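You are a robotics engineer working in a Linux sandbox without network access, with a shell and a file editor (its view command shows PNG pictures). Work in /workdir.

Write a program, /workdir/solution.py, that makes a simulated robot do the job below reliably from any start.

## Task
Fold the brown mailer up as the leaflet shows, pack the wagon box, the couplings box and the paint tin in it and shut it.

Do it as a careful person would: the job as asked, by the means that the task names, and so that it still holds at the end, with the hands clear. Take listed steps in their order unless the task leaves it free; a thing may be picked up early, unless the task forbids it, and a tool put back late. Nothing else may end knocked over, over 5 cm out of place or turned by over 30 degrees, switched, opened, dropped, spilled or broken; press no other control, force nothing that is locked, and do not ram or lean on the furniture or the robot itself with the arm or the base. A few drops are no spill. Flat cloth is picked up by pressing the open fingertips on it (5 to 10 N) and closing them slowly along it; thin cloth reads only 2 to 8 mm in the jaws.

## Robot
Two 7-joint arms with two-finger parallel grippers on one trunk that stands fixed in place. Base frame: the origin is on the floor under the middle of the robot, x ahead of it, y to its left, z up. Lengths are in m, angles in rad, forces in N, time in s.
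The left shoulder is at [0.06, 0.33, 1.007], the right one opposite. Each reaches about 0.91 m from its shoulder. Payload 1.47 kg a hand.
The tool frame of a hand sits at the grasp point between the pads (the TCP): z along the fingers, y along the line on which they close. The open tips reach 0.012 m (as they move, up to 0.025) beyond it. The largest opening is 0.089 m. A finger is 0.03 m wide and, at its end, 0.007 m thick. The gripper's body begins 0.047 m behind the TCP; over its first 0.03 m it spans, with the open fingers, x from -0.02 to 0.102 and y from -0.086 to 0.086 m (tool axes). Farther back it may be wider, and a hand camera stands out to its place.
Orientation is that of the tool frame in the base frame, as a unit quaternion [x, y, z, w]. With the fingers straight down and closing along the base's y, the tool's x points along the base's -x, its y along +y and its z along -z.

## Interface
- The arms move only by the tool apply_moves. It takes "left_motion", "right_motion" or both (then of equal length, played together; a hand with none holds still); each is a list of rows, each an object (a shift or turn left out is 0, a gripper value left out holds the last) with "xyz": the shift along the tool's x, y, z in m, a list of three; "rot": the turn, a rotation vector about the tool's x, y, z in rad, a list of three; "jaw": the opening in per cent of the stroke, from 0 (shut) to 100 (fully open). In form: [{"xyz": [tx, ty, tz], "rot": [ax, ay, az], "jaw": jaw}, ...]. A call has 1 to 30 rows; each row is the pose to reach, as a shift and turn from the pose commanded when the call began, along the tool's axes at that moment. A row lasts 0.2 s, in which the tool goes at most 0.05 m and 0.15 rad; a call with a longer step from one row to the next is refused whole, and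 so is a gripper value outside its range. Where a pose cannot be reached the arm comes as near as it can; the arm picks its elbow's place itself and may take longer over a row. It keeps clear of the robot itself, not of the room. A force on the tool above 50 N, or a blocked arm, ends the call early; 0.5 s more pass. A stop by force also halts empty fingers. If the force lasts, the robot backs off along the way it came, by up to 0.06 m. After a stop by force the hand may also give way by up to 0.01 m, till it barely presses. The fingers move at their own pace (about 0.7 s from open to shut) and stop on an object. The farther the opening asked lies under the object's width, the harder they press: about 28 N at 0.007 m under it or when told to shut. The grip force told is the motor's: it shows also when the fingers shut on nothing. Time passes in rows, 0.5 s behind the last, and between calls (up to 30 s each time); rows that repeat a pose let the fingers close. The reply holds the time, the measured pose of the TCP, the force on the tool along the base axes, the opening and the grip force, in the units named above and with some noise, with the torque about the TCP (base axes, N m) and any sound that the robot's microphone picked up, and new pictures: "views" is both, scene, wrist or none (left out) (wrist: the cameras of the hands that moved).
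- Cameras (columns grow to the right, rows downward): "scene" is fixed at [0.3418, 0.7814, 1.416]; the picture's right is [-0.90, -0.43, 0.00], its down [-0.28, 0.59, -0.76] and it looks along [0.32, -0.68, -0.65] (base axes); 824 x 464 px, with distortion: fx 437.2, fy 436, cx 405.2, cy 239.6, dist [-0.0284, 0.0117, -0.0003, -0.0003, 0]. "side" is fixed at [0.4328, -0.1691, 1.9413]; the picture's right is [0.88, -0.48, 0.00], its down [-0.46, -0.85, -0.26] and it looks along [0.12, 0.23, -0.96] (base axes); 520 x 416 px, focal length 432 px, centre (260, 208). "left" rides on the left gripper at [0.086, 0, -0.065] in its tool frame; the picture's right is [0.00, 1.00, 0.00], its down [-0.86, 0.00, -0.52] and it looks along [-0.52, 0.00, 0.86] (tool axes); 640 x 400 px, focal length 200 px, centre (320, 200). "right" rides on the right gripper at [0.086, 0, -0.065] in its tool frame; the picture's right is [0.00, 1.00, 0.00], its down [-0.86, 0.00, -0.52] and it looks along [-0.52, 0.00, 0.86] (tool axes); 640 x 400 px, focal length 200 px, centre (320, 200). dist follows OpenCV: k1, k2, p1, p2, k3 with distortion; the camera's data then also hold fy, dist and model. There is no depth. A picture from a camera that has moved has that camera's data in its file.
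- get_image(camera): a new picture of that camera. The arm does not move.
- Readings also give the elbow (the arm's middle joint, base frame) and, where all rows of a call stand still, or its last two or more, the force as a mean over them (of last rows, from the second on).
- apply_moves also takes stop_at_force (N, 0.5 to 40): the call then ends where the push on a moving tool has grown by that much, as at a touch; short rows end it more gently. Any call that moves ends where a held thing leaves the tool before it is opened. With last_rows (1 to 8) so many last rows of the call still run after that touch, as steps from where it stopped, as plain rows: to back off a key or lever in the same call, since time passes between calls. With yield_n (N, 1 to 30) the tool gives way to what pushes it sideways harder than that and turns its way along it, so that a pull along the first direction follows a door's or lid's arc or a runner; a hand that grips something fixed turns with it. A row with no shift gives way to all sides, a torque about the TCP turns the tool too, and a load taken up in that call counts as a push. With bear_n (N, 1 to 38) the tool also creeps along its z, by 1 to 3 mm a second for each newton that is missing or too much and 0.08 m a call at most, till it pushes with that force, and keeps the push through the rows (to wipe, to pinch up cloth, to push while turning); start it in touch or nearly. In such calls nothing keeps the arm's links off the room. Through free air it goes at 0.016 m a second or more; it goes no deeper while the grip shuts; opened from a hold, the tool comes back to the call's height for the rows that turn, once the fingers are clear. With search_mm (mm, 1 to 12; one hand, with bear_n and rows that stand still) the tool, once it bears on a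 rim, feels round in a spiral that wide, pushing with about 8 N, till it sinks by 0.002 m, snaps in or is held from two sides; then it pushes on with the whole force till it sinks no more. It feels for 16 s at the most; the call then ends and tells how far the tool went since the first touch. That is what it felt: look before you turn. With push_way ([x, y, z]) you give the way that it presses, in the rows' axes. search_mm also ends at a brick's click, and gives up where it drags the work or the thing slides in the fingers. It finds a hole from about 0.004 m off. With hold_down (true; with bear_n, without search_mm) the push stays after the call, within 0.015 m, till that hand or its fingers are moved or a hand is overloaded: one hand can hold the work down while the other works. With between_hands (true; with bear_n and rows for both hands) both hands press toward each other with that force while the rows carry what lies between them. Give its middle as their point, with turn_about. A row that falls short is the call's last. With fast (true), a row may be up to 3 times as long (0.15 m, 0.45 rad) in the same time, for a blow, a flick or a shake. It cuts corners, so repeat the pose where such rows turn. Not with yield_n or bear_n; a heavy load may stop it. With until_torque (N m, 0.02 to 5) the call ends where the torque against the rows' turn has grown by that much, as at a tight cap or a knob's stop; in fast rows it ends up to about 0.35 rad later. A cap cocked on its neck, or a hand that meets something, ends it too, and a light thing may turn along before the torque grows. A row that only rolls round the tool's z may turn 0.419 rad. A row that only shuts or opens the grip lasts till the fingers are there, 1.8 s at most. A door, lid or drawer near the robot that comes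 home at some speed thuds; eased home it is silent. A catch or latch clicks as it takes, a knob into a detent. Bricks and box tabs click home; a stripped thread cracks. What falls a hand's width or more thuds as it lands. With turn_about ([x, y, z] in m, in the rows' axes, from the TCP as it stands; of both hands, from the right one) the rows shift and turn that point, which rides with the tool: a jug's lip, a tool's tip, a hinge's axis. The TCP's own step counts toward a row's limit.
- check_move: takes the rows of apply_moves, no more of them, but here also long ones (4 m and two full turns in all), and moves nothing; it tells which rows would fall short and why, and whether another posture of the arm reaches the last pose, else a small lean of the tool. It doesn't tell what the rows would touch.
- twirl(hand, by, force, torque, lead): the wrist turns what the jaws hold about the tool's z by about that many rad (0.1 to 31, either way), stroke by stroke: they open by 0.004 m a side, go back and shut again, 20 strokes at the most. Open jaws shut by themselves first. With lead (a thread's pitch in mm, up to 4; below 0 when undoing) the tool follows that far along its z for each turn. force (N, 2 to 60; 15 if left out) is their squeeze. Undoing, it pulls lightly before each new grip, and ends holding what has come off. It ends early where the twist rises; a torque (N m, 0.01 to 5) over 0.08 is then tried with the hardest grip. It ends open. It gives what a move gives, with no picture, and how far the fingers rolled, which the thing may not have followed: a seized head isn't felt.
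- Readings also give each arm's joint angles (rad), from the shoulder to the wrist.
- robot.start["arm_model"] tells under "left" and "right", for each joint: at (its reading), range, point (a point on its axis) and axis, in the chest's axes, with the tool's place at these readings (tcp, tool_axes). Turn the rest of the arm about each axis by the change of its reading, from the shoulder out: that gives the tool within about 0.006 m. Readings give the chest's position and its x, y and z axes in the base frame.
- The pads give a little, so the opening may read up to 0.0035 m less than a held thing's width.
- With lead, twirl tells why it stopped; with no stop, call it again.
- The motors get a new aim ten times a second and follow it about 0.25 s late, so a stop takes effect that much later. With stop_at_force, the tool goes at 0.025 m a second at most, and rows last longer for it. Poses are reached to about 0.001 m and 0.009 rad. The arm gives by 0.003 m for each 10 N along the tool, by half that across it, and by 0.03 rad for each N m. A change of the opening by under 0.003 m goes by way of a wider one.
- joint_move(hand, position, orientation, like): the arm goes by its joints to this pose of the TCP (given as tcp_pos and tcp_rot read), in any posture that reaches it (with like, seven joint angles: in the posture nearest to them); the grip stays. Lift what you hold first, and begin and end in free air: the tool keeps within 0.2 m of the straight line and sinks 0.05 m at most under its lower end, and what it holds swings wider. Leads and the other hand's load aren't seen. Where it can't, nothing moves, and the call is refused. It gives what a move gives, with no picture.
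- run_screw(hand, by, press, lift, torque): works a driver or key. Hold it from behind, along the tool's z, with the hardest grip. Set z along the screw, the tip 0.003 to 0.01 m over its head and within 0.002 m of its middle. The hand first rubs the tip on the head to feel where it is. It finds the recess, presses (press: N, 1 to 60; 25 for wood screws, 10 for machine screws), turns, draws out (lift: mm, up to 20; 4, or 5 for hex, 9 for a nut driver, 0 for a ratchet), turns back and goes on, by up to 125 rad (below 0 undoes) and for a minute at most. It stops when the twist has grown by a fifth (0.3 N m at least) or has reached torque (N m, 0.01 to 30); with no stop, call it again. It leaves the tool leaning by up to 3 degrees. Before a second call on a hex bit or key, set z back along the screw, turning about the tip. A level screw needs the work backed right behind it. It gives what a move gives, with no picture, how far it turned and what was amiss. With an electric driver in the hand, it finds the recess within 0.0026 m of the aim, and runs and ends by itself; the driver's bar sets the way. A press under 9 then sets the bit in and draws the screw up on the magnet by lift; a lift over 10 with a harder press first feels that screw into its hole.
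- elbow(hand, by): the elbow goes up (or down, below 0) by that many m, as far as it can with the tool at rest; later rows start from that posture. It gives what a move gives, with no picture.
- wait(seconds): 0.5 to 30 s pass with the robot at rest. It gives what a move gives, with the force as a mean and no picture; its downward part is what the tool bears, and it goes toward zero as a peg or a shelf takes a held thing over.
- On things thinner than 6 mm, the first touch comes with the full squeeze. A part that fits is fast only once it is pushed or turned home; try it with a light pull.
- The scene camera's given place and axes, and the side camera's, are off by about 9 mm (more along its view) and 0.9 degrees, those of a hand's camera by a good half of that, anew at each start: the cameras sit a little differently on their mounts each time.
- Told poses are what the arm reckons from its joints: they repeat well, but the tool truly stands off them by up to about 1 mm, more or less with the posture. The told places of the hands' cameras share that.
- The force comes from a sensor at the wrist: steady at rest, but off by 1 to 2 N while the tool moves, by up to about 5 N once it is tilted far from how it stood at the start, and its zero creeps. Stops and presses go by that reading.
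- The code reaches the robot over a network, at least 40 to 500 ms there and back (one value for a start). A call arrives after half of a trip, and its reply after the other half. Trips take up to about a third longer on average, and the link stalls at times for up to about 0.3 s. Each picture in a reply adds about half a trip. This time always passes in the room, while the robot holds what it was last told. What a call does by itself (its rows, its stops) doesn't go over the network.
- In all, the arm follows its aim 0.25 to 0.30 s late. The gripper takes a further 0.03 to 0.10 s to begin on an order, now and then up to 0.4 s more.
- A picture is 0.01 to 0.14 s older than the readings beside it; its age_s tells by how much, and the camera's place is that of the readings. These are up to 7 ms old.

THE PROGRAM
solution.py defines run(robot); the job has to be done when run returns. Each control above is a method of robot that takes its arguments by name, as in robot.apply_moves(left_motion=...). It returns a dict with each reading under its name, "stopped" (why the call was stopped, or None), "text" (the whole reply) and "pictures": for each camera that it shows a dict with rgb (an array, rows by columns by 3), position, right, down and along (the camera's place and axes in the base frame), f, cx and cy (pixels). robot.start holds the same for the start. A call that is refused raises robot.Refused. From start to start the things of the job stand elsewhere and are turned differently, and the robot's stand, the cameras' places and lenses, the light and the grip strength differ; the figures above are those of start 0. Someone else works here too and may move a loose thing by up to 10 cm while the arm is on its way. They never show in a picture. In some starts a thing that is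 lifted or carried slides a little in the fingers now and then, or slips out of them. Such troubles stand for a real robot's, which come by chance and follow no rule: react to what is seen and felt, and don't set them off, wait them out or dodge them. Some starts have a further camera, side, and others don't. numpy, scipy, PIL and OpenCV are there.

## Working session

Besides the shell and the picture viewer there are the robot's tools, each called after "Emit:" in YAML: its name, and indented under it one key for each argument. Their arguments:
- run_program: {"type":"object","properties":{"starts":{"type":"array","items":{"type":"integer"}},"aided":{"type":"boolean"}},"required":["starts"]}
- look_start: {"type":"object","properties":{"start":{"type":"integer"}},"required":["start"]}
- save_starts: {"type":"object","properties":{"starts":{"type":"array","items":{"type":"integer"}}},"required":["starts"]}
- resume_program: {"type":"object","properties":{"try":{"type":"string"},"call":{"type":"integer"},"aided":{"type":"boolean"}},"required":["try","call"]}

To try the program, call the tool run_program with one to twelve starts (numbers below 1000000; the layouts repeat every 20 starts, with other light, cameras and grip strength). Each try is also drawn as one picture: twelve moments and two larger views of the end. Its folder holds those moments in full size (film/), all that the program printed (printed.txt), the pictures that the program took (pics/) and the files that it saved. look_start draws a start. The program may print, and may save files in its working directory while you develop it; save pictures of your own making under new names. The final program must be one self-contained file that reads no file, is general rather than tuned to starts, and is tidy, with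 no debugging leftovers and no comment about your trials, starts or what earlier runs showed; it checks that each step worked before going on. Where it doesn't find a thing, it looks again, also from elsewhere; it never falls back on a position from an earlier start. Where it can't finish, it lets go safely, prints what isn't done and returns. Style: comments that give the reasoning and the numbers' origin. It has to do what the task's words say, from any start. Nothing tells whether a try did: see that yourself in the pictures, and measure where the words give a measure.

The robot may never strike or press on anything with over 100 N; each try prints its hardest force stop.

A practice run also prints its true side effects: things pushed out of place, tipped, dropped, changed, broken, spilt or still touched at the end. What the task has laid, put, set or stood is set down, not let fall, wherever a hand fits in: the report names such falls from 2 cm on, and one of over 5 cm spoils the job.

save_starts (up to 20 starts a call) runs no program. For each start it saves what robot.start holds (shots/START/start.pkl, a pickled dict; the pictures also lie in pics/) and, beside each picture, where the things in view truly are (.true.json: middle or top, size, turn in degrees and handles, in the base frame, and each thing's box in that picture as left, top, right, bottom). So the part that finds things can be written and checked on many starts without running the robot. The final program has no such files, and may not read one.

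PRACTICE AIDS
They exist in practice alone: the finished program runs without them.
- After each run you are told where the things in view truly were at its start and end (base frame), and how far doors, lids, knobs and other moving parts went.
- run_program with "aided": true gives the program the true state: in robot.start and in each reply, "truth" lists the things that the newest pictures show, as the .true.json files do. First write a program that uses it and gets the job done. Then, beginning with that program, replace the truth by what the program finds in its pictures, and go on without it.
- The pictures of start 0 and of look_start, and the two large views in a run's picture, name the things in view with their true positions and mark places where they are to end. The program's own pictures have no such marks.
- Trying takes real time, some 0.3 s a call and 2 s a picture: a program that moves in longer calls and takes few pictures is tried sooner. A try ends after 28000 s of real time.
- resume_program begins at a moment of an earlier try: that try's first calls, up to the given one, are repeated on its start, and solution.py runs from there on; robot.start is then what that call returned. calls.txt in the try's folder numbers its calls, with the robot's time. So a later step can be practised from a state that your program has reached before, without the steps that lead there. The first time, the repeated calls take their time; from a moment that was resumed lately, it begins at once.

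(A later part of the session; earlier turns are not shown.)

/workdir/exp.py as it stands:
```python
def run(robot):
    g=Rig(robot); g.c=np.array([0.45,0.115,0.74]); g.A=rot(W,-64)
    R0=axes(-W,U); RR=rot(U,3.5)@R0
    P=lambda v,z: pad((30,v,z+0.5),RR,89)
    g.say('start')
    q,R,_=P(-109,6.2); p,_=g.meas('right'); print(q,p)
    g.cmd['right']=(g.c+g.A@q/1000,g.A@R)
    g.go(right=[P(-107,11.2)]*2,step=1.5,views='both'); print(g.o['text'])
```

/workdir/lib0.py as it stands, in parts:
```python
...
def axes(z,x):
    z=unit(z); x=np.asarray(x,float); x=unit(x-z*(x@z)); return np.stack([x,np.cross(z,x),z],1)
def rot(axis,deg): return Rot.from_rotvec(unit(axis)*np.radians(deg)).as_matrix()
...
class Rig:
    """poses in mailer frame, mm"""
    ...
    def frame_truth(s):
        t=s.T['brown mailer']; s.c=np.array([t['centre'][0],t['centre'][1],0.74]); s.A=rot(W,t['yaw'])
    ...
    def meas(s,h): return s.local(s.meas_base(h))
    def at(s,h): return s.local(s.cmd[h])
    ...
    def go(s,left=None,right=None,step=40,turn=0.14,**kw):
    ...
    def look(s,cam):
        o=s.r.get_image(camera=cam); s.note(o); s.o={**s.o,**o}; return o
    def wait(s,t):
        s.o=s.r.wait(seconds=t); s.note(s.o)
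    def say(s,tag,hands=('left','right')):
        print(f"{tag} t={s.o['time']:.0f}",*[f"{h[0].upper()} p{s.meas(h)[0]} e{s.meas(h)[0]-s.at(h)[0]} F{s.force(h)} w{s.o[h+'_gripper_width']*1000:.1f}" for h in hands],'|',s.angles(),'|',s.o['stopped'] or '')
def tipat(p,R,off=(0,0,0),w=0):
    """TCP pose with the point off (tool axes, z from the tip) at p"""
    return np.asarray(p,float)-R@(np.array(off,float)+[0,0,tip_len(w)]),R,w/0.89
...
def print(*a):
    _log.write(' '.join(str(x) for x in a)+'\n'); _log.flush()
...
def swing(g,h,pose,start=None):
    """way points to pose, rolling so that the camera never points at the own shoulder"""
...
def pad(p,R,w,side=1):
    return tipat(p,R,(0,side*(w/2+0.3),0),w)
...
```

Emit:
resume_program:
  try: "runs/014_start4"
  call: 18
  aided: true

```text
start 4: the program ran to its end; ended at 35 s after 1 calls; force stops 1, the hardest at 50 N; side effects: mailer is still touched; picture: runs/015_start4/film.png
truly, at the start (base frame, m): brown mailer middle [0.45, 0.115, 0.741], turned -64.0 degrees; wagon box middle [0.698, -0.181, 0.761], turned -59.0 degrees; brown mailer inside top [0.453, 0.116, 0.743], turned -64.0 degrees; couplings box middle [0.632, -0.226, 0.756], turned -70.0 degrees; paint tin middle [0.556, -0.243, 0.761], turned -63.0 degrees; brown mailer left outer wall middle [0.395, 0.226, 0.741], turned to -0.0 degrees (shut 90.0, open 0.0); brown mailer left back ear middle [0.476, 0.255, 0.741], turned to 0.0 degrees (shut 90.0, open 0.0); brown mailer left wall top middle [0.381, 0.257, 0.741], turned to 0.0 degrees (shut 90.0, open 0.0); brown mailer back wall middle [0.528, 0.153, 0.741], turned to -0.0 degrees (shut 90.0, open 0.0); brown mailer left front ear middle [0.322, 0.181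, 0.741], turned to -0.0 degrees (shut 90.0, open 0.0); brown mailer front wall middle [0.372, 0.077, 0.741], turned to 0.0 degrees (shut 90.0, open 0.0); brown mailer left inner wall middle [0.366, 0.287, 0.741], turned to 0.0 degrees (shut 90.0, open 0.0); brown mailer left lid wing middle [0.56, 0.284, 0.741], turned to 0.0 degrees (shut 90.0, open 0.0); brown mailer lid middle [0.605, 0.19, 0.741], turned to -0.0 degrees (shut 90.0, open 0.0); brown mailer right outer wall middle [0.504, 0.003, 0.741], turned to -0.0 degrees (shut 90.0, open 0.0); brown mailer right back ear middle [0.577, 0.049, 0.741], turned to 0.0 degrees (shut 90.0, open 0.0)
truly, at the end (base frame, m): brown mailer middle [0.456, 0.115, 0.741], turned -64.0 degrees; wagon box middle [0.698, -0.181, 0.761], turned -59.0 degrees; brown mailer inside top [0.459, 0.117, 0.743], turned -64.0 degrees; couplings box middle [0.632, -0.226, 0.756], turned -70.0 degrees; paint tin middle [0.556, -0.243, 0.761], turned -63.0 degrees; brown mailer front wall middle [0.378, 0.077, 0.742], turned to 0.3 degrees (shut 90.0, open 0.0); brown mailer back wall middle [0.534, 0.154, 0.741], turned to 0.0 degrees (shut 90.0, open 0.0); brown mailer right front ear middle [0.43, -0.026, 0.742], turned to 0.0 degrees (shut 90.0, open 0.0); brown mailer left outer wall middle [0.401, 0.226, 0.742], turned to 0.1 degrees (shut 90.0, open 0.0); brown mailer left back ear middle [0.482, 0.256, 0.742], turned to 0.0 degrees (shut 90.0, open 0.0); brown mailer right outer wall middle [0.511, 0.004, 0.742], turned to 0.1 degrees (shut 90.0, open 0.0); brown mailer left front ear middle [0.328, 0.18, 0.742], turned to 0.0 degrees (shut 90.0, open 0.0); brown mailer left wall top middle [0.386, 0.257, 0.742], turned to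 -0.0 degrees (shut 90.0, open 0.0); brown mailer right back ear middle [0.584, 0.05, 0.742], turned to 0.2 degrees (shut 90.0, open 0.0); brown mailer lid middle [0.61, 0.192, 0.741], turned to -0.0 degrees (shut 90.0, open 0.0); brown mailer right wall top middle [0.526, -0.026, 0.742], turned to -0.0 degrees (shut 90.0, open 0.0)
truly, parts that move: brown mailer left outer wall turns from 90 (shut) to 0 (open) degrees: -0 at the start, -0 to 0.1 on the way, 0.1 at the end; brown mailer left back ear turns from 90 (shut) to 0 (open) degrees: 0 at the start, 0 to 0 on the way, 0 at the end; brown mailer left wall top turns from 90 (shut) to 0 (open) degrees: 0 at the start, 0 to 0 on the way, -0 at the end; brown mailer back wall turns from 90 (shut) to 0 (open) degrees: -0 at the start, -0 to 0.1 on the way, 0 at the end; brown mailer left front ear turns from 90 (shut) to 0 (open) degrees: -0 at the start, -0 to -0 on the way, 0 at the end; brown mailer front wall turns from 90 (shut) to 0 (open) degrees: 0 at the start, 0 to 2.3 on the way, 0.3 at the end; brown mailer left inner wall turns from 90 (shut) to 0 (open) degrees: 0 at the start, 0 to 0 on the way, 0 at the end; brown mailer left lid wing turns from 90 (shut) to 0 (open) degrees: 0 at the start, 0 to 0 on the way, 0 at the end
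```

```bash
cd /workdir; ./lg | cut -c1-600
```

```text
runs/015_start4
start t=33 L p[-15.5 33.9 25.5] e[0. 0. 0.] F[-0.4 -0.7 3.7] R p[29.7 -84.2 31.4] e[0. 0. 0.] F[0.4 0.2 -0.3] w88.8 | M[3. 5. 1.] -64.0 0 | 
[30. -65. 21.5] [29.7 -84.2 31.4]
time: 34.8
left_tcp_pos: [0.4737, 0.1438, 0.7654]
left_tcp_rot: [0.939, 0.215, 0.064, 0.259]
left_force: [-1.1, 0.1, 4.0]
left_wrist_torque: [0.04, 0.03, 0.0]
left_gripper_width: 0.0
left_grasp_force: 0.1
left_joint angles: [0.318, 0.269, 0.086, 2.435, 1.531, 0.321, -0.616]
left_elbow: [0.18, 0.286, 1.276]
right_tcp_pos: [0.3894, 0.0525, 0.7759]
right_tcp_rot: [0.848, -0.529, 0.017, -0.024]
right_force: [0.3, -0.1, 0.0]
right_wrist_torque: [0.02, 0.04, 0.0]
right_gripper_width: 0.0888
right_grasp_force: 0.0
right_joint angles: [1.019, 0.393, -0.152, 2.157, 0.059, 0.545, 1.946]
right_elbow: [0.151, -0.1979, 1.258]
right joints allow a turn about the tool's z of: [1.745, -5.76]
chest position: [-0.0, -0.0001, 1.0072]
chest axes: [[1.0, 0.0, 0.0001], [0.0, 1.0, 0.0], [-0.0001, 0.0, 1.0]]
stops so far: 1, the hardest at 50 N
```

```bash
cd /workdir; sed -i "s/print(g.o\['text'\])/print(g.o['stopped']); g.say('end')/" exp.py; cat lib0.py exp.py > solution.py
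```

```text
(no output)
```

Emit:
resume_program:
  try: "runs/014_start4"
  call: 16
  aided: true

```text
start 4: the program ran to its end; ended at 32 s after 1 calls; force stops 1, the hardest at 50 N; side effects: mailer is still touched; picture: runs/016_start4/film.png
truly, at the start (base frame, m): brown mailer middle [0.45, 0.115, 0.741], turned -64.0 degrees; wagon box middle [0.698, -0.181, 0.761], turned -59.0 degrees; brown mailer inside top [0.453, 0.116, 0.743], turned -64.0 degrees; couplings box middle [0.632, -0.226, 0.756], turned -70.0 degrees; paint tin middle [0.556, -0.243, 0.761], turned -63.0 degrees; brown mailer left outer wall middle [0.395, 0.226, 0.741], turned to -0.0 degrees (shut 90.0, open 0.0); brown mailer left back ear middle [0.476, 0.255, 0.741], turned to 0.0 degrees (shut 90.0, open 0.0); brown mailer left wall top middle [0.381, 0.257, 0.741], turned to 0.0 degrees (shut 90.0, open 0.0); brown mailer back wall middle [0.528, 0.153, 0.741], turned to -0.0 degrees (shut 90.0, open 0.0); brown mailer left front ear middle [0.322, 0.181, 0.741], turned to -0.0 degrees (shut 90.0, open 0.0); brown mailer front wall middle [0.372, 0.077, 0.741], turned to 0.0 degrees (shut 90.0, open 0.0); brown mailer left inner wall middle [0.366, 0.287, 0.741], turned to 0.0 degrees (shut 90.0, open 0.0); brown mailer left lid wing middle [0.56, 0.284, 0.741], turned to 0.0 degrees (shut 90.0, open 0.0); brown mailer lid middle [0.605, 0.19, 0.741], turned to -0.0 degrees (shut 90.0, open 0.0); brown mailer right outer wall middle [0.504, 0.003, 0.741], turned to -0.0 degrees (shut 90.0, open 0.0); brown mailer right back ear middle [0.577, 0.049, 0.741], turned to 0.0 degrees (shut 90.0, open 0.0)
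truly, at the end (base frame, m): brown mailer middle [0.456, 0.115, 0.741], turned -64.0 degrees; wagon box middle [0.698, -0.181, 0.761], turned -59.0 degrees; brown mailer inside top [0.459, 0.117, 0.743], turned -64.0 degrees; couplings box middle [0.632, -0.226, 0.756], turned -70.0 degrees; paint tin middle [0.556, -0.243, 0.761], turned -63.0 degrees; brown mailer front wall middle [0.378, 0.077, 0.742], turned to 0.3 degrees (shut 90.0, open 0.0); brown mailer back wall middle [0.534, 0.154, 0.741], turned to 0.0 degrees (shut 90.0, open 0.0); brown mailer right front ear middle [0.43, -0.026, 0.742], turned to 0.0 degrees (shut 90.0, open 0.0); brown mailer left outer wall middle [0.401, 0.226, 0.742], turned to 0.1 degrees (shut 90.0, open 0.0); brown mailer left back ear middle [0.481, 0.256, 0.742], turned to 0.0 degrees (shut 90.0, open 0.0); brown mailer right outer wall middle [0.511, 0.004, 0.742], turned to 0.1 degrees (shut 90.0, open 0.0); brown mailer left front ear middle [0.328, 0.18, 0.742], turned to 0.0 degrees (shut 90.0, open 0.0); brown mailer left wall top middle [0.385, 0.257, 0.742], turned to -0.0 degrees (shut 90.0, open 0.0); brown mailer right back ear middle [0.584, 0.05, 0.742], turned to 0.2 degrees (shut 90.0, open 0.0); brown mailer lid middle [0.61, 0.192, 0.742], turned to -0.0 degrees (shut 90.0, open 0.0); brown mailer right wall top middle [0.526, -0.026, 0.742], turned to -0.0 degrees (shut 90.0, open 0.0)
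truly, parts that move: brown mailer left outer wall turns from 90 (shut) to 0 (open) degrees: -0 at the start, -0 to 0.1 on the way, 0.1 at the end; brown mailer left back ear turns from 90 (shut) to 0 (open) degrees: 0 at the start, 0 to 0 on the way, 0 at the end; brown mailer left wall top turns from 90 (shut) to 0 (open) degrees: 0 at the start, 0 to 0 on the way, -0 at the end; brown mailer back wall turns from 90 (shut) to 0 (open) degrees: -0 at the start, -0 to 0.1 on the way, 0 at the end; brown mailer left front ear turns from 90 (shut) to 0 (open) degrees: -0 at the start, -0 to -0 on the way, 0 at the end; brown mailer front wall turns from 90 (shut) to 0 (open) degrees: 0 at the start, 0 to 2.3 on the way, 0.3 at the end; brown mailer left inner wall turns from 90 (shut) to 0 (open) degrees: 0 at the start, 0 to 0 on the way, 0 at the end; brown mailer left lid wing turns from 90 (shut) to 0 (open) degrees: 0 at the start, 0 to 0 on the way, 0 at the end
```

```bash
cd /workdir; ./lg | cut -c1-600; ls runs/016*/pics
```

```text
runs/016_start4
start t=30 L p[-15. 33.3 24.1] e[0. 0. 0.] F[-4.3 -2. 25.4] R p[31. -69.3 17.2] e[0. 0. 0.] F[1.3 -6.9 -0.6] w88.8 | fw=2 M[3. 3. 1.] -64.0 0 | 
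[30. -65. 21.5] [31. -69.3 17.2]
stopped in row 5 (left hand): the force on the tool passed its limit at 50 N (the readings are from after the stop); the commanded pose is now the measured one
end t=32 L p[-15.7 33.7 25.4] e[-0.7 0.4 1.3] F[-0.7 -1.7 4. ] R p[31.7 -67.8 20.8] e[0. 0. 0.] F[-0. 0.4 -0.2] w88.8 | M[3. 5. 1.] -64.0 0 | stopped in row 5 (left hand): the force on the tool passed its limit at 50 N (the readings are from after the stop); the commanded pose is now the measured one
023_right.json
023_right.png
023_scene.json
023_scene.png
```

```bash
cd /workdir
cat > exp.py <<'E'
def run(robot):
    g=Rig(robot); g.frame_truth()
    RL=rot(V,-30)@axes(-W,V)
    R0=axes(-W,U)   # y = z x x = -V : +y finger is the front one
    RR=rot(U,3.5)@R0
    g.go(left=swing(g,"left",tipat((-50,30,220),RL)),right=swing(g,"right",pad((300,-100,220),RR,89)))
    g.go(left=[tipat((-5,30,120),RL),tipat((-5,30,12),RL)],right=[pad((30,-125,120),RR,89)])
    g.go(left=[tipat((-5,30,-2),RL)],stop_at_force=3,step=2); 
    p,R=g.at('left'); g.go(left=[(p-4*W,R)],step=2); g.say('hold',['left'])
    g.go(right=[pad((30,-126,15),RR,89),pad((30,-126,5),RR,89)])
    g.go(right=[pad((30,-126,-4),RR,89)],stop_at_force=3,step=1)
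    dz=g.at('right')[0][2]-pad((30,-126,0),RR,89)[0][2]
    P=lambda v,z,w=89: pad((30,v,z+dz),RR,w)
    arc=lambda a,r: P(-56.5-r*np.cos(np.radians(a)),r*np.sin(np.radians(a))*61/r)
    g.go(right=[P(-125,-0.8),P(-108,-0.8)],step=2); g.say('push')
    for aa in ([3,6,9],[12,15,18],[21,24,27],[30,33,36],[39,42,45]):
        g.go(right=[arc(a,51-a*0.1) for a in aa],step=4); g.say(f'{aa[-1]}'); print((g.meas('right')[0]-P(0,0)[0])[1:])
    q,R=g.at('right')
    g.go(right=[(q-25*V,R)],step=5); g.say('rel')
    g.look('scene')
    g.wait(3); g.say('3s',[])
    g.wait(20); g.say('20s',[])
E
cat lib0.py exp.py > solution.py
```

```text
(no output)
```

Emit:
run_program:
  starts: [4]
  aided: true

```text
start 4: the program ran to its end; ended at 53 s after 17 calls; force stops 0; side effects: mailer is still touched; picture: runs/017_start4/film.png
truly, at the start (base frame, m): brown mailer middle [0.45, 0.115, 0.741], turned -64.0 degrees; wagon box middle [0.698, -0.181, 0.761], turned -59.0 degrees; brown mailer inside top [0.453, 0.116, 0.743], turned -64.0 degrees; couplings box middle [0.632, -0.226, 0.756], turned -70.0 degrees; paint tin middle [0.556, -0.243, 0.761], turned -63.0 degrees; brown mailer left outer wall middle [0.395, 0.226, 0.741], turned to -0.0 degrees (shut 90.0, open 0.0); brown mailer left back ear middle [0.476, 0.255, 0.741], turned to 0.0 degrees (shut 90.0, open 0.0); brown mailer left wall top middle [0.381, 0.257, 0.741], turned to 0.0 degrees (shut 90.0, open 0.0); brown mailer back wall middle [0.528, 0.153, 0.741], turned to -0.0 degrees (shut 90.0, open 0.0); brown mailer left front ear middle [0.322, 0.181, 0.741], turned to -0.0 degrees (shut 90.0, open 0.0); brown mailer front wall middle [0.372, 0.077, 0.741], turned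 to 0.0 degrees (shut 90.0, open 0.0); brown mailer left inner wall middle [0.366, 0.287, 0.741], turned to 0.0 degrees (shut 90.0, open 0.0); brown mailer left lid wing middle [0.56, 0.284, 0.741], turned to 0.0 degrees (shut 90.0, open 0.0); brown mailer lid middle [0.605, 0.19, 0.741], turned to -0.0 degrees (shut 90.0, open 0.0); brown mailer right outer wall middle [0.504, 0.003, 0.741], turned to -0.0 degrees (shut 90.0, open 0.0); brown mailer right back ear middle [0.577, 0.049, 0.741], turned to 0.0 degrees (shut 90.0, open 0.0)
truly, at the end (base frame, m): brown mailer middle [0.458, 0.119, 0.741], turned -63.0 degrees; wagon box middle [0.698, -0.181, 0.761], turned -59.0 degrees; brown mailer inside top [0.462, 0.121, 0.743], turned -63.0 degrees; couplings box middle [0.632, -0.226, 0.756], turned -70.0 degrees; paint tin middle [0.556, -0.243, 0.761], turned -63.0 degrees; brown mailer front wall middle [0.38, 0.08, 0.742], turned to 1.0 degrees (shut 90.0, open 0.0); brown mailer back wall middle [0.536, 0.158, 0.741], turned to 0.0 degrees (shut 90.0, open 0.0); brown mailer right front ear middle [0.433, -0.022, 0.742], turned to 0.0 degrees (shut 90.0, open 0.0); brown mailer left outer wall middle [0.403, 0.23, 0.742], turned to 0.0 degrees (shut 90.0, open 0.0); brown mailer left back ear middle [0.483, 0.26, 0.742], turned to 0.0 degrees (shut 90.0, open 0.0); brown mailer right outer wall middle [0.513, 0.008, 0.742], turned to 0.0 degrees (shut 90.0, open 0.0); brown mailer left wall top middle [0.388, 0.26, 0.742], turned to -0.0 degrees (shut 90.0, open 0.0); brown mailer left front ear middle [0.33, 0.183, 0.742], turned to 0.0 degrees (shut 90.0, open 0.0); brown mailer right back ear middle [0.586, 0.054, 0.742], turned to 0.0 degrees (shut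 90.0, open 0.0); brown mailer lid middle [0.612, 0.196, 0.741], turned to -0.0 degrees (shut 90.0, open 0.0); brown mailer right wall top middle [0.529, -0.022, 0.742], turned to -0.0 degrees (shut 90.0, open 0.0)
truly, parts that move: brown mailer left outer wall turns from 90 (shut) to 0 (open) degrees: -0 at the start, -0 to -0 on the way, 0 at the end; brown mailer left back ear turns from 90 (shut) to 0 (open) degrees: 0 at the start, 0 to 0 on the way, 0 at the end; brown mailer left wall top turns from 90 (shut) to 0 (open) degrees: 0 at the start, 0 to 0 on the way, -0 at the end; brown mailer back wall turns from 90 (shut) to 0 (open) degrees: -0 at the start, -0 to -0 on the way, 0 at the end; brown mailer left front ear turns from 90 (shut) to 0 (open) degrees: -0 at the start, -0 to -0 on the way, 0 at the end; brown mailer front wall turns from 90 (shut) to 0 (open) degrees: 0 at the start, 0 to 1 on the way, 1 at the end; brown mailer left inner wall turns from 90 (shut) to 0 (open) degrees: 0 at the start, 0 to 0 on the way, 0 at the end; brown mailer left lid wing turns from 90 (shut) to 0 (open) degrees: 0 at the start, 0 to 0 on the way, 0 at the end
```

```bash
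cd /workdir; ./lg | cut -c1-300
```

```text
runs/017_start4
hold t=14 L p[-16.9 30.4 25.1] e[0.4 0. 3. ] F[-1.7 -2.1 8. ] | M[1. -0. 1.] -64.0 0 | 
push t=20 L p[-17.3 30.5 25.9] e[-0. 0.1 3.8] F[-0.3 0.3 2.3] R p[29.9 -66.2 15.1] e[-0.1 -2.2 0.7] F[0.2 -3.3 4.2] w89.1 | M[-0. 7. 1.] -64.0 0 | 
9 t=22 L p[-17.1 30.6 25.9] e[0.1 0.3 3.8] F[0.4 0.5 2.2] R p[30.1 -62.6 25.3] e[0.1 -0.6 0.6] F[0.1 0.4 -0.1] w88.8 | fw=1 M[-0. 9. 1.] -63.0 0 | 
[-106.6 10.1]
18 t=23 L p[-17. 30.6 25.9] e[0.2 0.2 3.8] F[0.5 0.3 2.6] R p[29.7 -59.5 33.9] e[-0.3 -0.1 -0.2] F[0.3 0.3 0.2] w88.8 | fw=1 M[-0. 9. 1.] -63.0 0 | 
[-103.4 18.7]
27 t=24 L p[-17. 30.6 25.9] e[0.2 0.2 3.8] F[0.3 0.5 2.2] R p[30.2 -55.7 43. ] e[0.2 -0.1 0.1] F[0.2 -0.1 -0.2] w88.8 | fw=1 M[-0. 9. 1.] -63.0 0 | 
[-99.6 27.8]
36 t=25 L p[-17. 30.6 25.9] e[0.2 0.2 3.8] F[0.5 0.5 2.1] R p[30.4 -50.6 51.8] e[0.4 0.2 0.7] F[0.5 0.1 0. ] w88.8 | fw=1 M[-0. 9. 1.] -63.0 0 | 
[-94.6 36.6]
45 t=27 L p[-17. 30.6 25.9] e[0.2 0.2 3.8] F[0.6 0.3 2.4] R p[30.3 -46. 58.2] e[0.3 -0.6 -0.1] F[-0.4 -0. 0. ] w88.8 | fw=1 M[-0. 9. 1.] -63.0 0 | 
[-90. 43.]
rel t=28 L p[-17.1 30.5 25.9] e[0.2 0.1 3.8] F[0.7 0.5 2.2] R p[30.3 -70.7 58.6] e[0.3 -0.3 0.3] F[-0.1 0. 0. ] w88.8 | fw=1 M[-0. 9. 1.] -63.0 0 | 
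3s t=32 | fw=1 M[-0. 9. 1.] -63.0 0 | 
20s t=53 | fw=1 M[-0. 9. 1.] -63.0 0 | 
```

```bash
cd /workdir
cat > exp.py <<'E'
def run(robot):
    g=Rig(robot); g.frame_truth()
    RL=rot(V,-30)@axes(-W,V)
    R0=axes(-W,U)   # y = z x x = -V : +y finger is the front one
    RR=rot(U,3.5)@R0
    g.go(left=swing(g,"left",tipat((-50,30,220),RL)),right=swing(g,"right",pad((300,-100,220),RR,89)))
    g.go(left=[tipat((-5,30,120),RL),tipat((-5,30,12),RL)],right=[pad((30,-125,120),RR,89),pad((30,-126,6),RR,89)])
    g.go(right=[pad((30,-126,-4),RR,89)],stop_at_force=3,step=1)
    dz=g.at('right')[0][2]-pad((30,-126,0),RR,89)[0][2]
    g.go(left=[tipat((-5,30,-2),RL)],stop_at_force=3,step=2); 
    p,R=g.at('left'); H=[(p-7*W,R)]
    g.go(left=H,step=2); g.say('hold',['left'])
    P=lambda v,z,w=89: pad((30,v,z+dz),RR,w)
    arc=lambda a,r: P(-56.5-r*np.cos(np.radians(a)),r*np.sin(np.radians(a))*61/r)
    g.go(left=H,right=[P(-125,-0.8),P(-108,-0.8)],step=2); g.say('push')
    for aa in ([3,6,9],[12,15,18],[21,24,27],[30,33,36],[39,42,45]):
        g.go(left=H,right=[arc(a,51-a*0.1) for a in aa],step=4); g.say(f'{aa[-1]}'); print((g.meas('right')[0]-P(0,0)[0])[1:])
    q,R=g.at('right')
    g.go(left=H,right=[(q-25*V,R)],step=5); g.say('rel')
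    g.look('scene')
    g.wait(3); g.say('3s',['left'])
    g.wait(20); g.say('20s',['left'])
E
cat lib0.py exp.py > solution.py
```

```text
(no output)
```

Emit:
run_program:
  starts: [4]
  aided: true

```text
start 4: the program ran to its end; ended at 53 s after 16 calls; force stops 0; side effects: mailer is still touched; picture: runs/018_start4/film.png
truly, at the start (base frame, m): brown mailer middle [0.45, 0.115, 0.741], turned -64.0 degrees; wagon box middle [0.698, -0.181, 0.761], turned -59.0 degrees; brown mailer inside top [0.453, 0.116, 0.743], turned -64.0 degrees; couplings box middle [0.632, -0.226, 0.756], turned -70.0 degrees; paint tin middle [0.556, -0.243, 0.761], turned -63.0 degrees; brown mailer left outer wall middle [0.395, 0.226, 0.741], turned to -0.0 degrees (shut 90.0, open 0.0); brown mailer left back ear middle [0.476, 0.255, 0.741], turned to 0.0 degrees (shut 90.0, open 0.0); brown mailer left wall top middle [0.381, 0.257, 0.741], turned to 0.0 degrees (shut 90.0, open 0.0); brown mailer back wall middle [0.528, 0.153, 0.741], turned to -0.0 degrees (shut 90.0, open 0.0); brown mailer left front ear middle [0.322, 0.181, 0.741], turned to -0.0 degrees (shut 90.0, open 0.0); brown mailer front wall middle [0.372, 0.077, 0.741], turned to 0.0 degrees (shut 90.0, open 0.0); brown mailer left inner wall middle [0.366, 0.287, 0.741], turned to 0.0 degrees (shut 90.0, open 0.0); brown mailer left lid wing middle [0.56, 0.284, 0.741], turned to 0.0 degrees (shut 90.0, open 0.0); brown mailer lid middle [0.605, 0.19, 0.741], turned to -0.0 degrees (shut 90.0, open 0.0); brown mailer right outer wall middle [0.504, 0.003, 0.741], turned to -0.0 degrees (shut 90.0, open 0.0); brown mailer right back ear middle [0.577, 0.049, 0.741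], turned to 0.0 degrees (shut 90.0, open 0.0)
truly, at the end (base frame, m): brown mailer middle [0.456, 0.117, 0.741], turned -63.0 degrees; wagon box middle [0.698, -0.181, 0.761], turned -59.0 degrees; brown mailer inside top [0.46, 0.118, 0.743], turned -63.0 degrees; couplings box middle [0.632, -0.226, 0.756], turned -70.0 degrees; paint tin middle [0.556, -0.243, 0.761], turned -63.0 degrees; brown mailer front wall middle [0.379, 0.078, 0.742], turned to 0.0 degrees (shut 90.0, open 0.0); brown mailer back wall middle [0.534, 0.156, 0.741], turned to 0.0 degrees (shut 90.0, open 0.0); brown mailer right front ear middle [0.431, -0.024, 0.742], turned to 0.0 degrees (shut 90.0, open 0.0); brown mailer left outer wall middle [0.401, 0.228, 0.742], turned to 0.0 degrees (shut 90.0, open 0.0); brown mailer left back ear middle [0.482, 0.258, 0.742], turned to 0.0 degrees (shut 90.0, open 0.0); brown mailer right outer wall middle [0.512, 0.006, 0.741], turned to 0.0 degrees (shut 90.0, open 0.0); brown mailer left wall top middle [0.386, 0.258, 0.742], turned to -0.0 degrees (shut 90.0, open 0.0); brown mailer right back ear middle [0.584, 0.052, 0.742], turned to 0.0 degrees (shut 90.0, open 0.0); brown mailer lid middle [0.611, 0.194, 0.742], turned to 0.0 degrees (shut 90.0, open 0.0); brown mailer left front ear middle [0.328, 0.181, 0.742], turned to 0.0 degrees (shut 90.0, open 0.0); brown mailer right wall top middle [0.527, -0.025, 0.742], turned to -0.0 degrees (shut 90.0, open 0.0)
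truly, parts that move: brown mailer left outer wall turns from 90 (shut) to 0 (open) degrees: -0 at the start, -0 to 0.1 on the way, 0 at the end; brown mailer left back ear turns from 90 (shut) to 0 (open) degrees: 0 at the start, 0 to 0 on the way, 0 at the end; brown mailer left wall top turns from 90 (shut) to 0 (open) degrees: 0 at the start, 0 to 0 on the way, -0 at the end; brown mailer back wall turns from 90 (shut) to 0 (open) degrees: -0 at the start, -0 to 0.9 on the way, 0 at the end; brown mailer left front ear turns from 90 (shut) to 0 (open) degrees: -0 at the start, -0 to -0 on the way, 0 at the end; brown mailer front wall turns from 90 (shut) to 0 (open) degrees: 0 at the start, 0 to 11.9 on the way, 0 at the end; brown mailer left inner wall turns from 90 (shut) to 0 (open) degrees: 0 at the start, 0 to 0 on the way, 0 at the end; brown mailer left lid wing turns from 90 (shut) to 0 (open) degrees: 0 at the start, 0 to 0 on the way, 0 at the end
```

```bash
cd /workdir; ./lg | cut -c1-300
```

```text
runs/018_start4
hold t=18 L p[-17.1 29.7 24.4] e[-0. 0.1 5.4] F[-3.1 -3.7 13.4] | M[0. 0. 1.] -64.0 0 | 
push t=20 L p[-16.9 32.4 24.8] e[0.2 2.8 5.8] F[-1.5 0.8 10.6] R p[30.5 -67.8 14.7] e[0.5 -3.8 0.1] F[1.6 -7.6 4.6] w89.1 | M[1. 4. 1.] -64.0 0 | 
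9 t=22 L p[-16.7 33.2 24.8] e[0.3 3.6 5.8] F[-1. 1.5 10.5] R p[31.2 -66.1 20.9] e[1.2 -4.1 -4. ] F[1.8 -5.6 -1. ] w88.8 | fw=6 M[1. 6. 1.] -64.0 0 | 
[-110. 5.5]
18 t=23 L p[-16.6 34. 25.5] e[0.5 4.4 6.5] F[-1.1 3. 10.9] R p[31.5 -63.9 30.1] e[1.5 -4.6 -4.2] F[1.5 -6.4 -1.9] w88.8 | bw=1 fw=12 M[1. 7. 2.] -63.0 1 | 
[-107.8 14.7]
27 t=24 L p[-16.7 34. 25.1] e[0.4 4.5 6.1] F[-1. 3.2 9.9] R p[29.9 -54.8 43.1] e[-0.1 0.7 0. ] F[-0.4 0.3 0. ] w88.8 | M[1. 7. 1.] -63.0 0 | 
[-98.8 27.7]
36 t=25 L p[-16.6 33.9 25.1] e[0.4 4.3 6.1] F[-1.3 2.8 10. ] R p[30.4 -50.6 51.3] e[0.4 0.2 0. ] F[0.3 0.1 0.1] w88.8 | M[1. 7. 1.] -63.0 0 | 
[-94.6 35.9]
45 t=27 L p[-16.6 33.9 25.1] e[0.4 4.3 6.1] F[-1.1 2.8 10. ] R p[30.5 -45. 58.1] e[0.5 0.4 -0.4] F[-0.2 0.1 0.1] w88.8 | M[1. 7. 1.] -63.0 0 | 
[-89. 42.7]
rel t=28 L p[-16.6 33.9 25.1] e[0.4 4.3 6.1] F[-0.8 2.9 9.7] R p[30.3 -70.2 58.6] e[0.3 0.2 0.1] F[-0.4 -0. 0.2] w88.8 | M[1. 7. 1.] -63.0 0 | 
3s t=32 L p[-16.6 33.8 25.1] e[0.5 4.2 6.1] F[-0.8 2.4 10.1] | M[1. 7. 1.] -63.0 0 | 
20s t=52 L p[-16.3 33.4 25.1] e[0.8 3.9 6.1] F[-0.8 2.3 10. ] | M[1. 6. 1.] -63.0 0 | 
```

```bash
cd /workdir
cat > exp.py <<'E'
def run(robot):
    g=Rig(robot); g.frame_truth()
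    R0=axes(-W,U)   # y = z x x = -V : +y finger is the front one
    g.go(right=swing(g,'right',pad((300,-100,220),R0,89)),left=[(g.at('left')[0]+[-150,0,0],g.at('left')[1])])
    I=lambda v,z,a,w: pad((30,v,z),rot(U,a)@R0,w,-1)
    g.go(right=[I(-40,120,2.5,82),I(-40,8,2.5,82)])
    g.go(right=[I(-40,-2,2.5,82)],stop_at_force=3,step=1); g.say('touch',['right']); print(g.o['right_wrist_torque'])
    z0=g.at('right')[0][2]-I(-40,0,2.5,82)[0][2]; print(z0)
    def say(t):
        g.say(t,['right']); print('   T',g.A.T@np.array(g.o['right_wrist_torque'])*100,'grip',g.o['right_grasp_force'])
    g.go(right=[I(-40,z0-5,2.5,82)],step=2); say('press')
    g.go(right=[I(-43,z0-5,2.5,72)],step=1); say('close')
    for a,w in [(-3,71),(-8,70),(-14,69),(-20,68),(-26,66),(-32,64)]:
        g.go(right=[I(-44,z0-5+4*np.sin(np.radians(-a)),a,w)],turn=0.04); say(f'a{a}')
    g.look('right')
    g.go(right=[I(-44,z0-3,-25,89)],turn=0.04); say('rel')
    g.go(right=[I(-44,z0+3,0,89)],turn=0.1); say('rel')
    g.wait(3); g.say('3s',[])
    g.wait(20); g.say('20s',[])
E
cat lib0.py exp.py > solution.py
```

```text
(no output)
```

Emit:
run_program:
  starts: [4]
  aided: true

```text
start 4: the program ran to its end; ended at 54 s after 17 calls; force stops 0; side effects: none; picture: runs/019_start4/film.png
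truly, at the start (base frame, m): brown mailer middle [0.45, 0.115, 0.741], turned -64.0 degrees; wagon box middle [0.698, -0.181, 0.761], turned -59.0 degrees; brown mailer inside top [0.453, 0.116, 0.743], turned -64.0 degrees; couplings box middle [0.632, -0.226, 0.756], turned -70.0 degrees; paint tin middle [0.556, -0.243, 0.761], turned -63.0 degrees; brown mailer left outer wall middle [0.395, 0.226, 0.741], turned to -0.0 degrees (shut 90.0, open 0.0); brown mailer left back ear middle [0.476, 0.255, 0.741], turned to 0.0 degrees (shut 90.0, open 0.0); brown mailer left wall top middle [0.381, 0.257, 0.741], turned to 0.0 degrees (shut 90.0, open 0.0); brown mailer back wall middle [0.528, 0.153, 0.741], turned to -0.0 degrees (shut 90.0, open 0.0); brown mailer left front ear middle [0.322, 0.181, 0.741], turned to -0.0 degrees (shut 90.0, open 0.0); brown mailer front wall middle [0.372, 0.077, 0.741], turned to 0.0 degrees (shut 90.0, open 0.0); brown mailer left inner wall middle [0.366, 0.287, 0.741], turned to 0.0 degrees (shut 90.0, open 0.0); brown mailer left lid wing middle [0.56, 0.284, 0.741], turned to 0.0 degrees (shut 90.0, open 0.0); brown mailer lid middle [0.605, 0.19, 0.741], turned to -0.0 degrees (shut 90.0, open 0.0); brown mailer right outer wall middle [0.504, 0.003, 0.741], turned to -0.0 degrees (shut 90.0, open 0.0); brown mailer right back ear middle [0.577, 0.049, 0.741], turned to 0.0 degrees (shut 90.0, open 0.0)
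truly, at the end (base frame, m): brown mailer middle [0.449, 0.115, 0.742], turned -64.0 degrees; wagon box middle [0.698, -0.181, 0.761], turned -59.0 degrees; brown mailer inside top [0.452, 0.116, 0.743], turned -64.0 degrees; couplings box middle [0.632, -0.226, 0.756], turned -70.0 degrees; paint tin middle [0.556, -0.243, 0.761], turned -63.0 degrees; brown mailer front wall middle [0.371, 0.077, 0.742], turned to 1.1 degrees (shut 90.0, open 0.0); brown mailer right front ear middle [0.422, -0.026, 0.742], turned to 0.0 degrees (shut 90.0, open 0.0); brown mailer right outer wall middle [0.503, 0.003, 0.742], turned to 0.0 degrees (shut 90.0, open 0.0); brown mailer left front ear middle [0.321, 0.181, 0.742], turned to -0.0 degrees (shut 90.0, open 0.0); brown mailer right wall top middle [0.517, -0.028, 0.742], turned to -0.0 degrees (shut 90.0, open 0.0); brown mailer left outer wall middle [0.394, 0.226, 0.742], turned to 0.0 degrees (shut 90.0, open 0.0); brown mailer back wall middle [0.527, 0.153, 0.742], turned to -0.0 degrees (shut 90.0, open 0.0); brown mailer right inner wall middle [0.532, -0.057, 0.742], turned to -0.0 degrees (shut 90.0, open 0.0); brown mailer right back ear middle [0.576, 0.048, 0.742], turned to 0.0 degrees (shut 90.0, open 0.0); brown mailer left wall top middle [0.38, 0.257, 0.742], turned to 0.0 degrees (shut 90.0, open 0.0); brown mailer left back ear middle [0.476, 0.255, 0.742], turned to 0.0 degrees (shut 90.0, open 0.0)
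truly, parts that move: brown mailer left outer wall turns from 90 (shut) to 0 (open) degrees: -0 at the start, -0 to -0 on the way, 0 at the end; brown mailer left back ear turns from 90 (shut) to 0 (open) degrees: 0 at the start, 0 to 0 on the way, 0 at the end; brown mailer left wall top turns from 90 (shut) to 0 (open) degrees: 0 at the start, 0 to 0 on the way, 0 at the end; brown mailer back wall turns from 90 (shut) to 0 (open) degrees: -0 at the start, -0 to -0 on the way, -0 at the end; brown mailer left front ear turns from 90 (shut) to 0 (open) degrees: -0 at the start, -0 to -0 on the way, -0 at the end; brown mailer front wall turns from 90 (shut) to 0 (open) degrees: 0 at the start, 0 to 1.1 on the way, 1.1 at the end; brown mailer left inner wall turns from 90 (shut) to 0 (open) degrees: 0 at the start, 0 to 0 on the way, 0 at the end; brown mailer left lid wing turns from 90 (shut) to 0 (open) degrees: 0 at the start, 0 to 0 on the way, 0 at the end
```

```bash
cd /workdir; ./lg | cut -c1-300
```

```text
runs/019_start4
touch t=14 R p[30.3 -81.4 17.2] e[0. 0. 0.] F[0.4 -0.3 0.6] w82.1 | M[0. 0. 1.] -64.0 0 | stopped in row 7 (right hand)
[0.02, 0.06, 0.02]
4.183059495521897
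press t=16 R p[30.3 -82.3 15.9] e[0.3 -0.4 3.7] F[1.7 -1.5 7.4] w83.2 | M[0. 0. 1.] -64.0 0 | 
 T [-25.5 -2. 4. ] grip 3.5
close t=18 R p[29.9 -81.5 19.2] e[-0.1 -1.5 3.6] F[2.2 -3.4 8.9] w74.5 | M[-0. -1. 1.] -64.0 0 | 
 T [-27.3 1.1 2. ] grip 5.0
a-3 t=19 R p[29.6 -78.4 22.6] e[0. 0. 0.] F[0.1 0.2 1.5] w71.6 | fw=1 M[-1. 0. 2.] -64.0 0 | stopped in row 3 (right hand): the held thing left the tool; the commanded pose is now the measured one
 T [1.4 -1.8 -1. ] grip 0.7
a-8 t=21 R p[29.5 -74.5 25.7] e[-0.5 1.9 2.7] F[-0.3 0.9 4.5] w70.7 | fw=1 M[-1. 0. 1.] -64.0 0 | 
 T [19.7 -0.7 0. ] grip 1.9
a-14 t=22 R p[29.6 -71.4 29.2] e[-0.4 1.8 2.4] F[-0.3 0.6 3.7] w70.7 | fw=1 M[-1. 0. 1.] -64.0 0 | 
 T [23.7 2.9 1. ] grip 1.3
a-20 t=23 R p[29.7 -68.2 31.9] e[-0.3 1.5 1.7] F[-0.8 0.6 2.7] w68.9 | fw=1 M[0. 0. 1.] -64.0 0 | 
 T [17. -1.6 3. ] grip 0.9
a-26 t=24 R p[30. -64.6 34.4] e[0. 0.7 1.3] F[-0.2 -0.1 2. ] w66.4 | fw=1 M[0. -1. 1.] -64.0 0 | 
 T [17.9 -4.3 3. ] grip 0.4
a-32 t=26 R p[30.2 -60.5 35.9] e[0.2 0.3 0.5] F[0.7 -0.4 1.1] w64.0 | fw=1 M[0. -2. 1.] -64.0 0 | 
 T [6.8 -4.4 2. ] grip 0.1
rel t=28 R p[30.5 -78.1 31.8] e[0.5 1.4 0.7] F[0.2 0.9 2. ] w89.6 | fw=1 M[0. -1. 1.] -64.0 0 | 
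 T [17.4 -0.7 3. ] grip 0.6
rel t=30 R p[29.6 -89.1 19.1] e[-0.4 -0.3 -0.2] F[-0.2 0.2 0.2] w88.8 | fw=1 M[-0. -1. 2.] -64.0 0 | 
 T [-2.7 -3.2 0. ] grip 0.0
3s t=33 | fw=1 M[-0. -1. 2.] -64.0 0 | 
20s t=54 | fw=1 M[-0. -1. 2.] -64.0 0 | 
```

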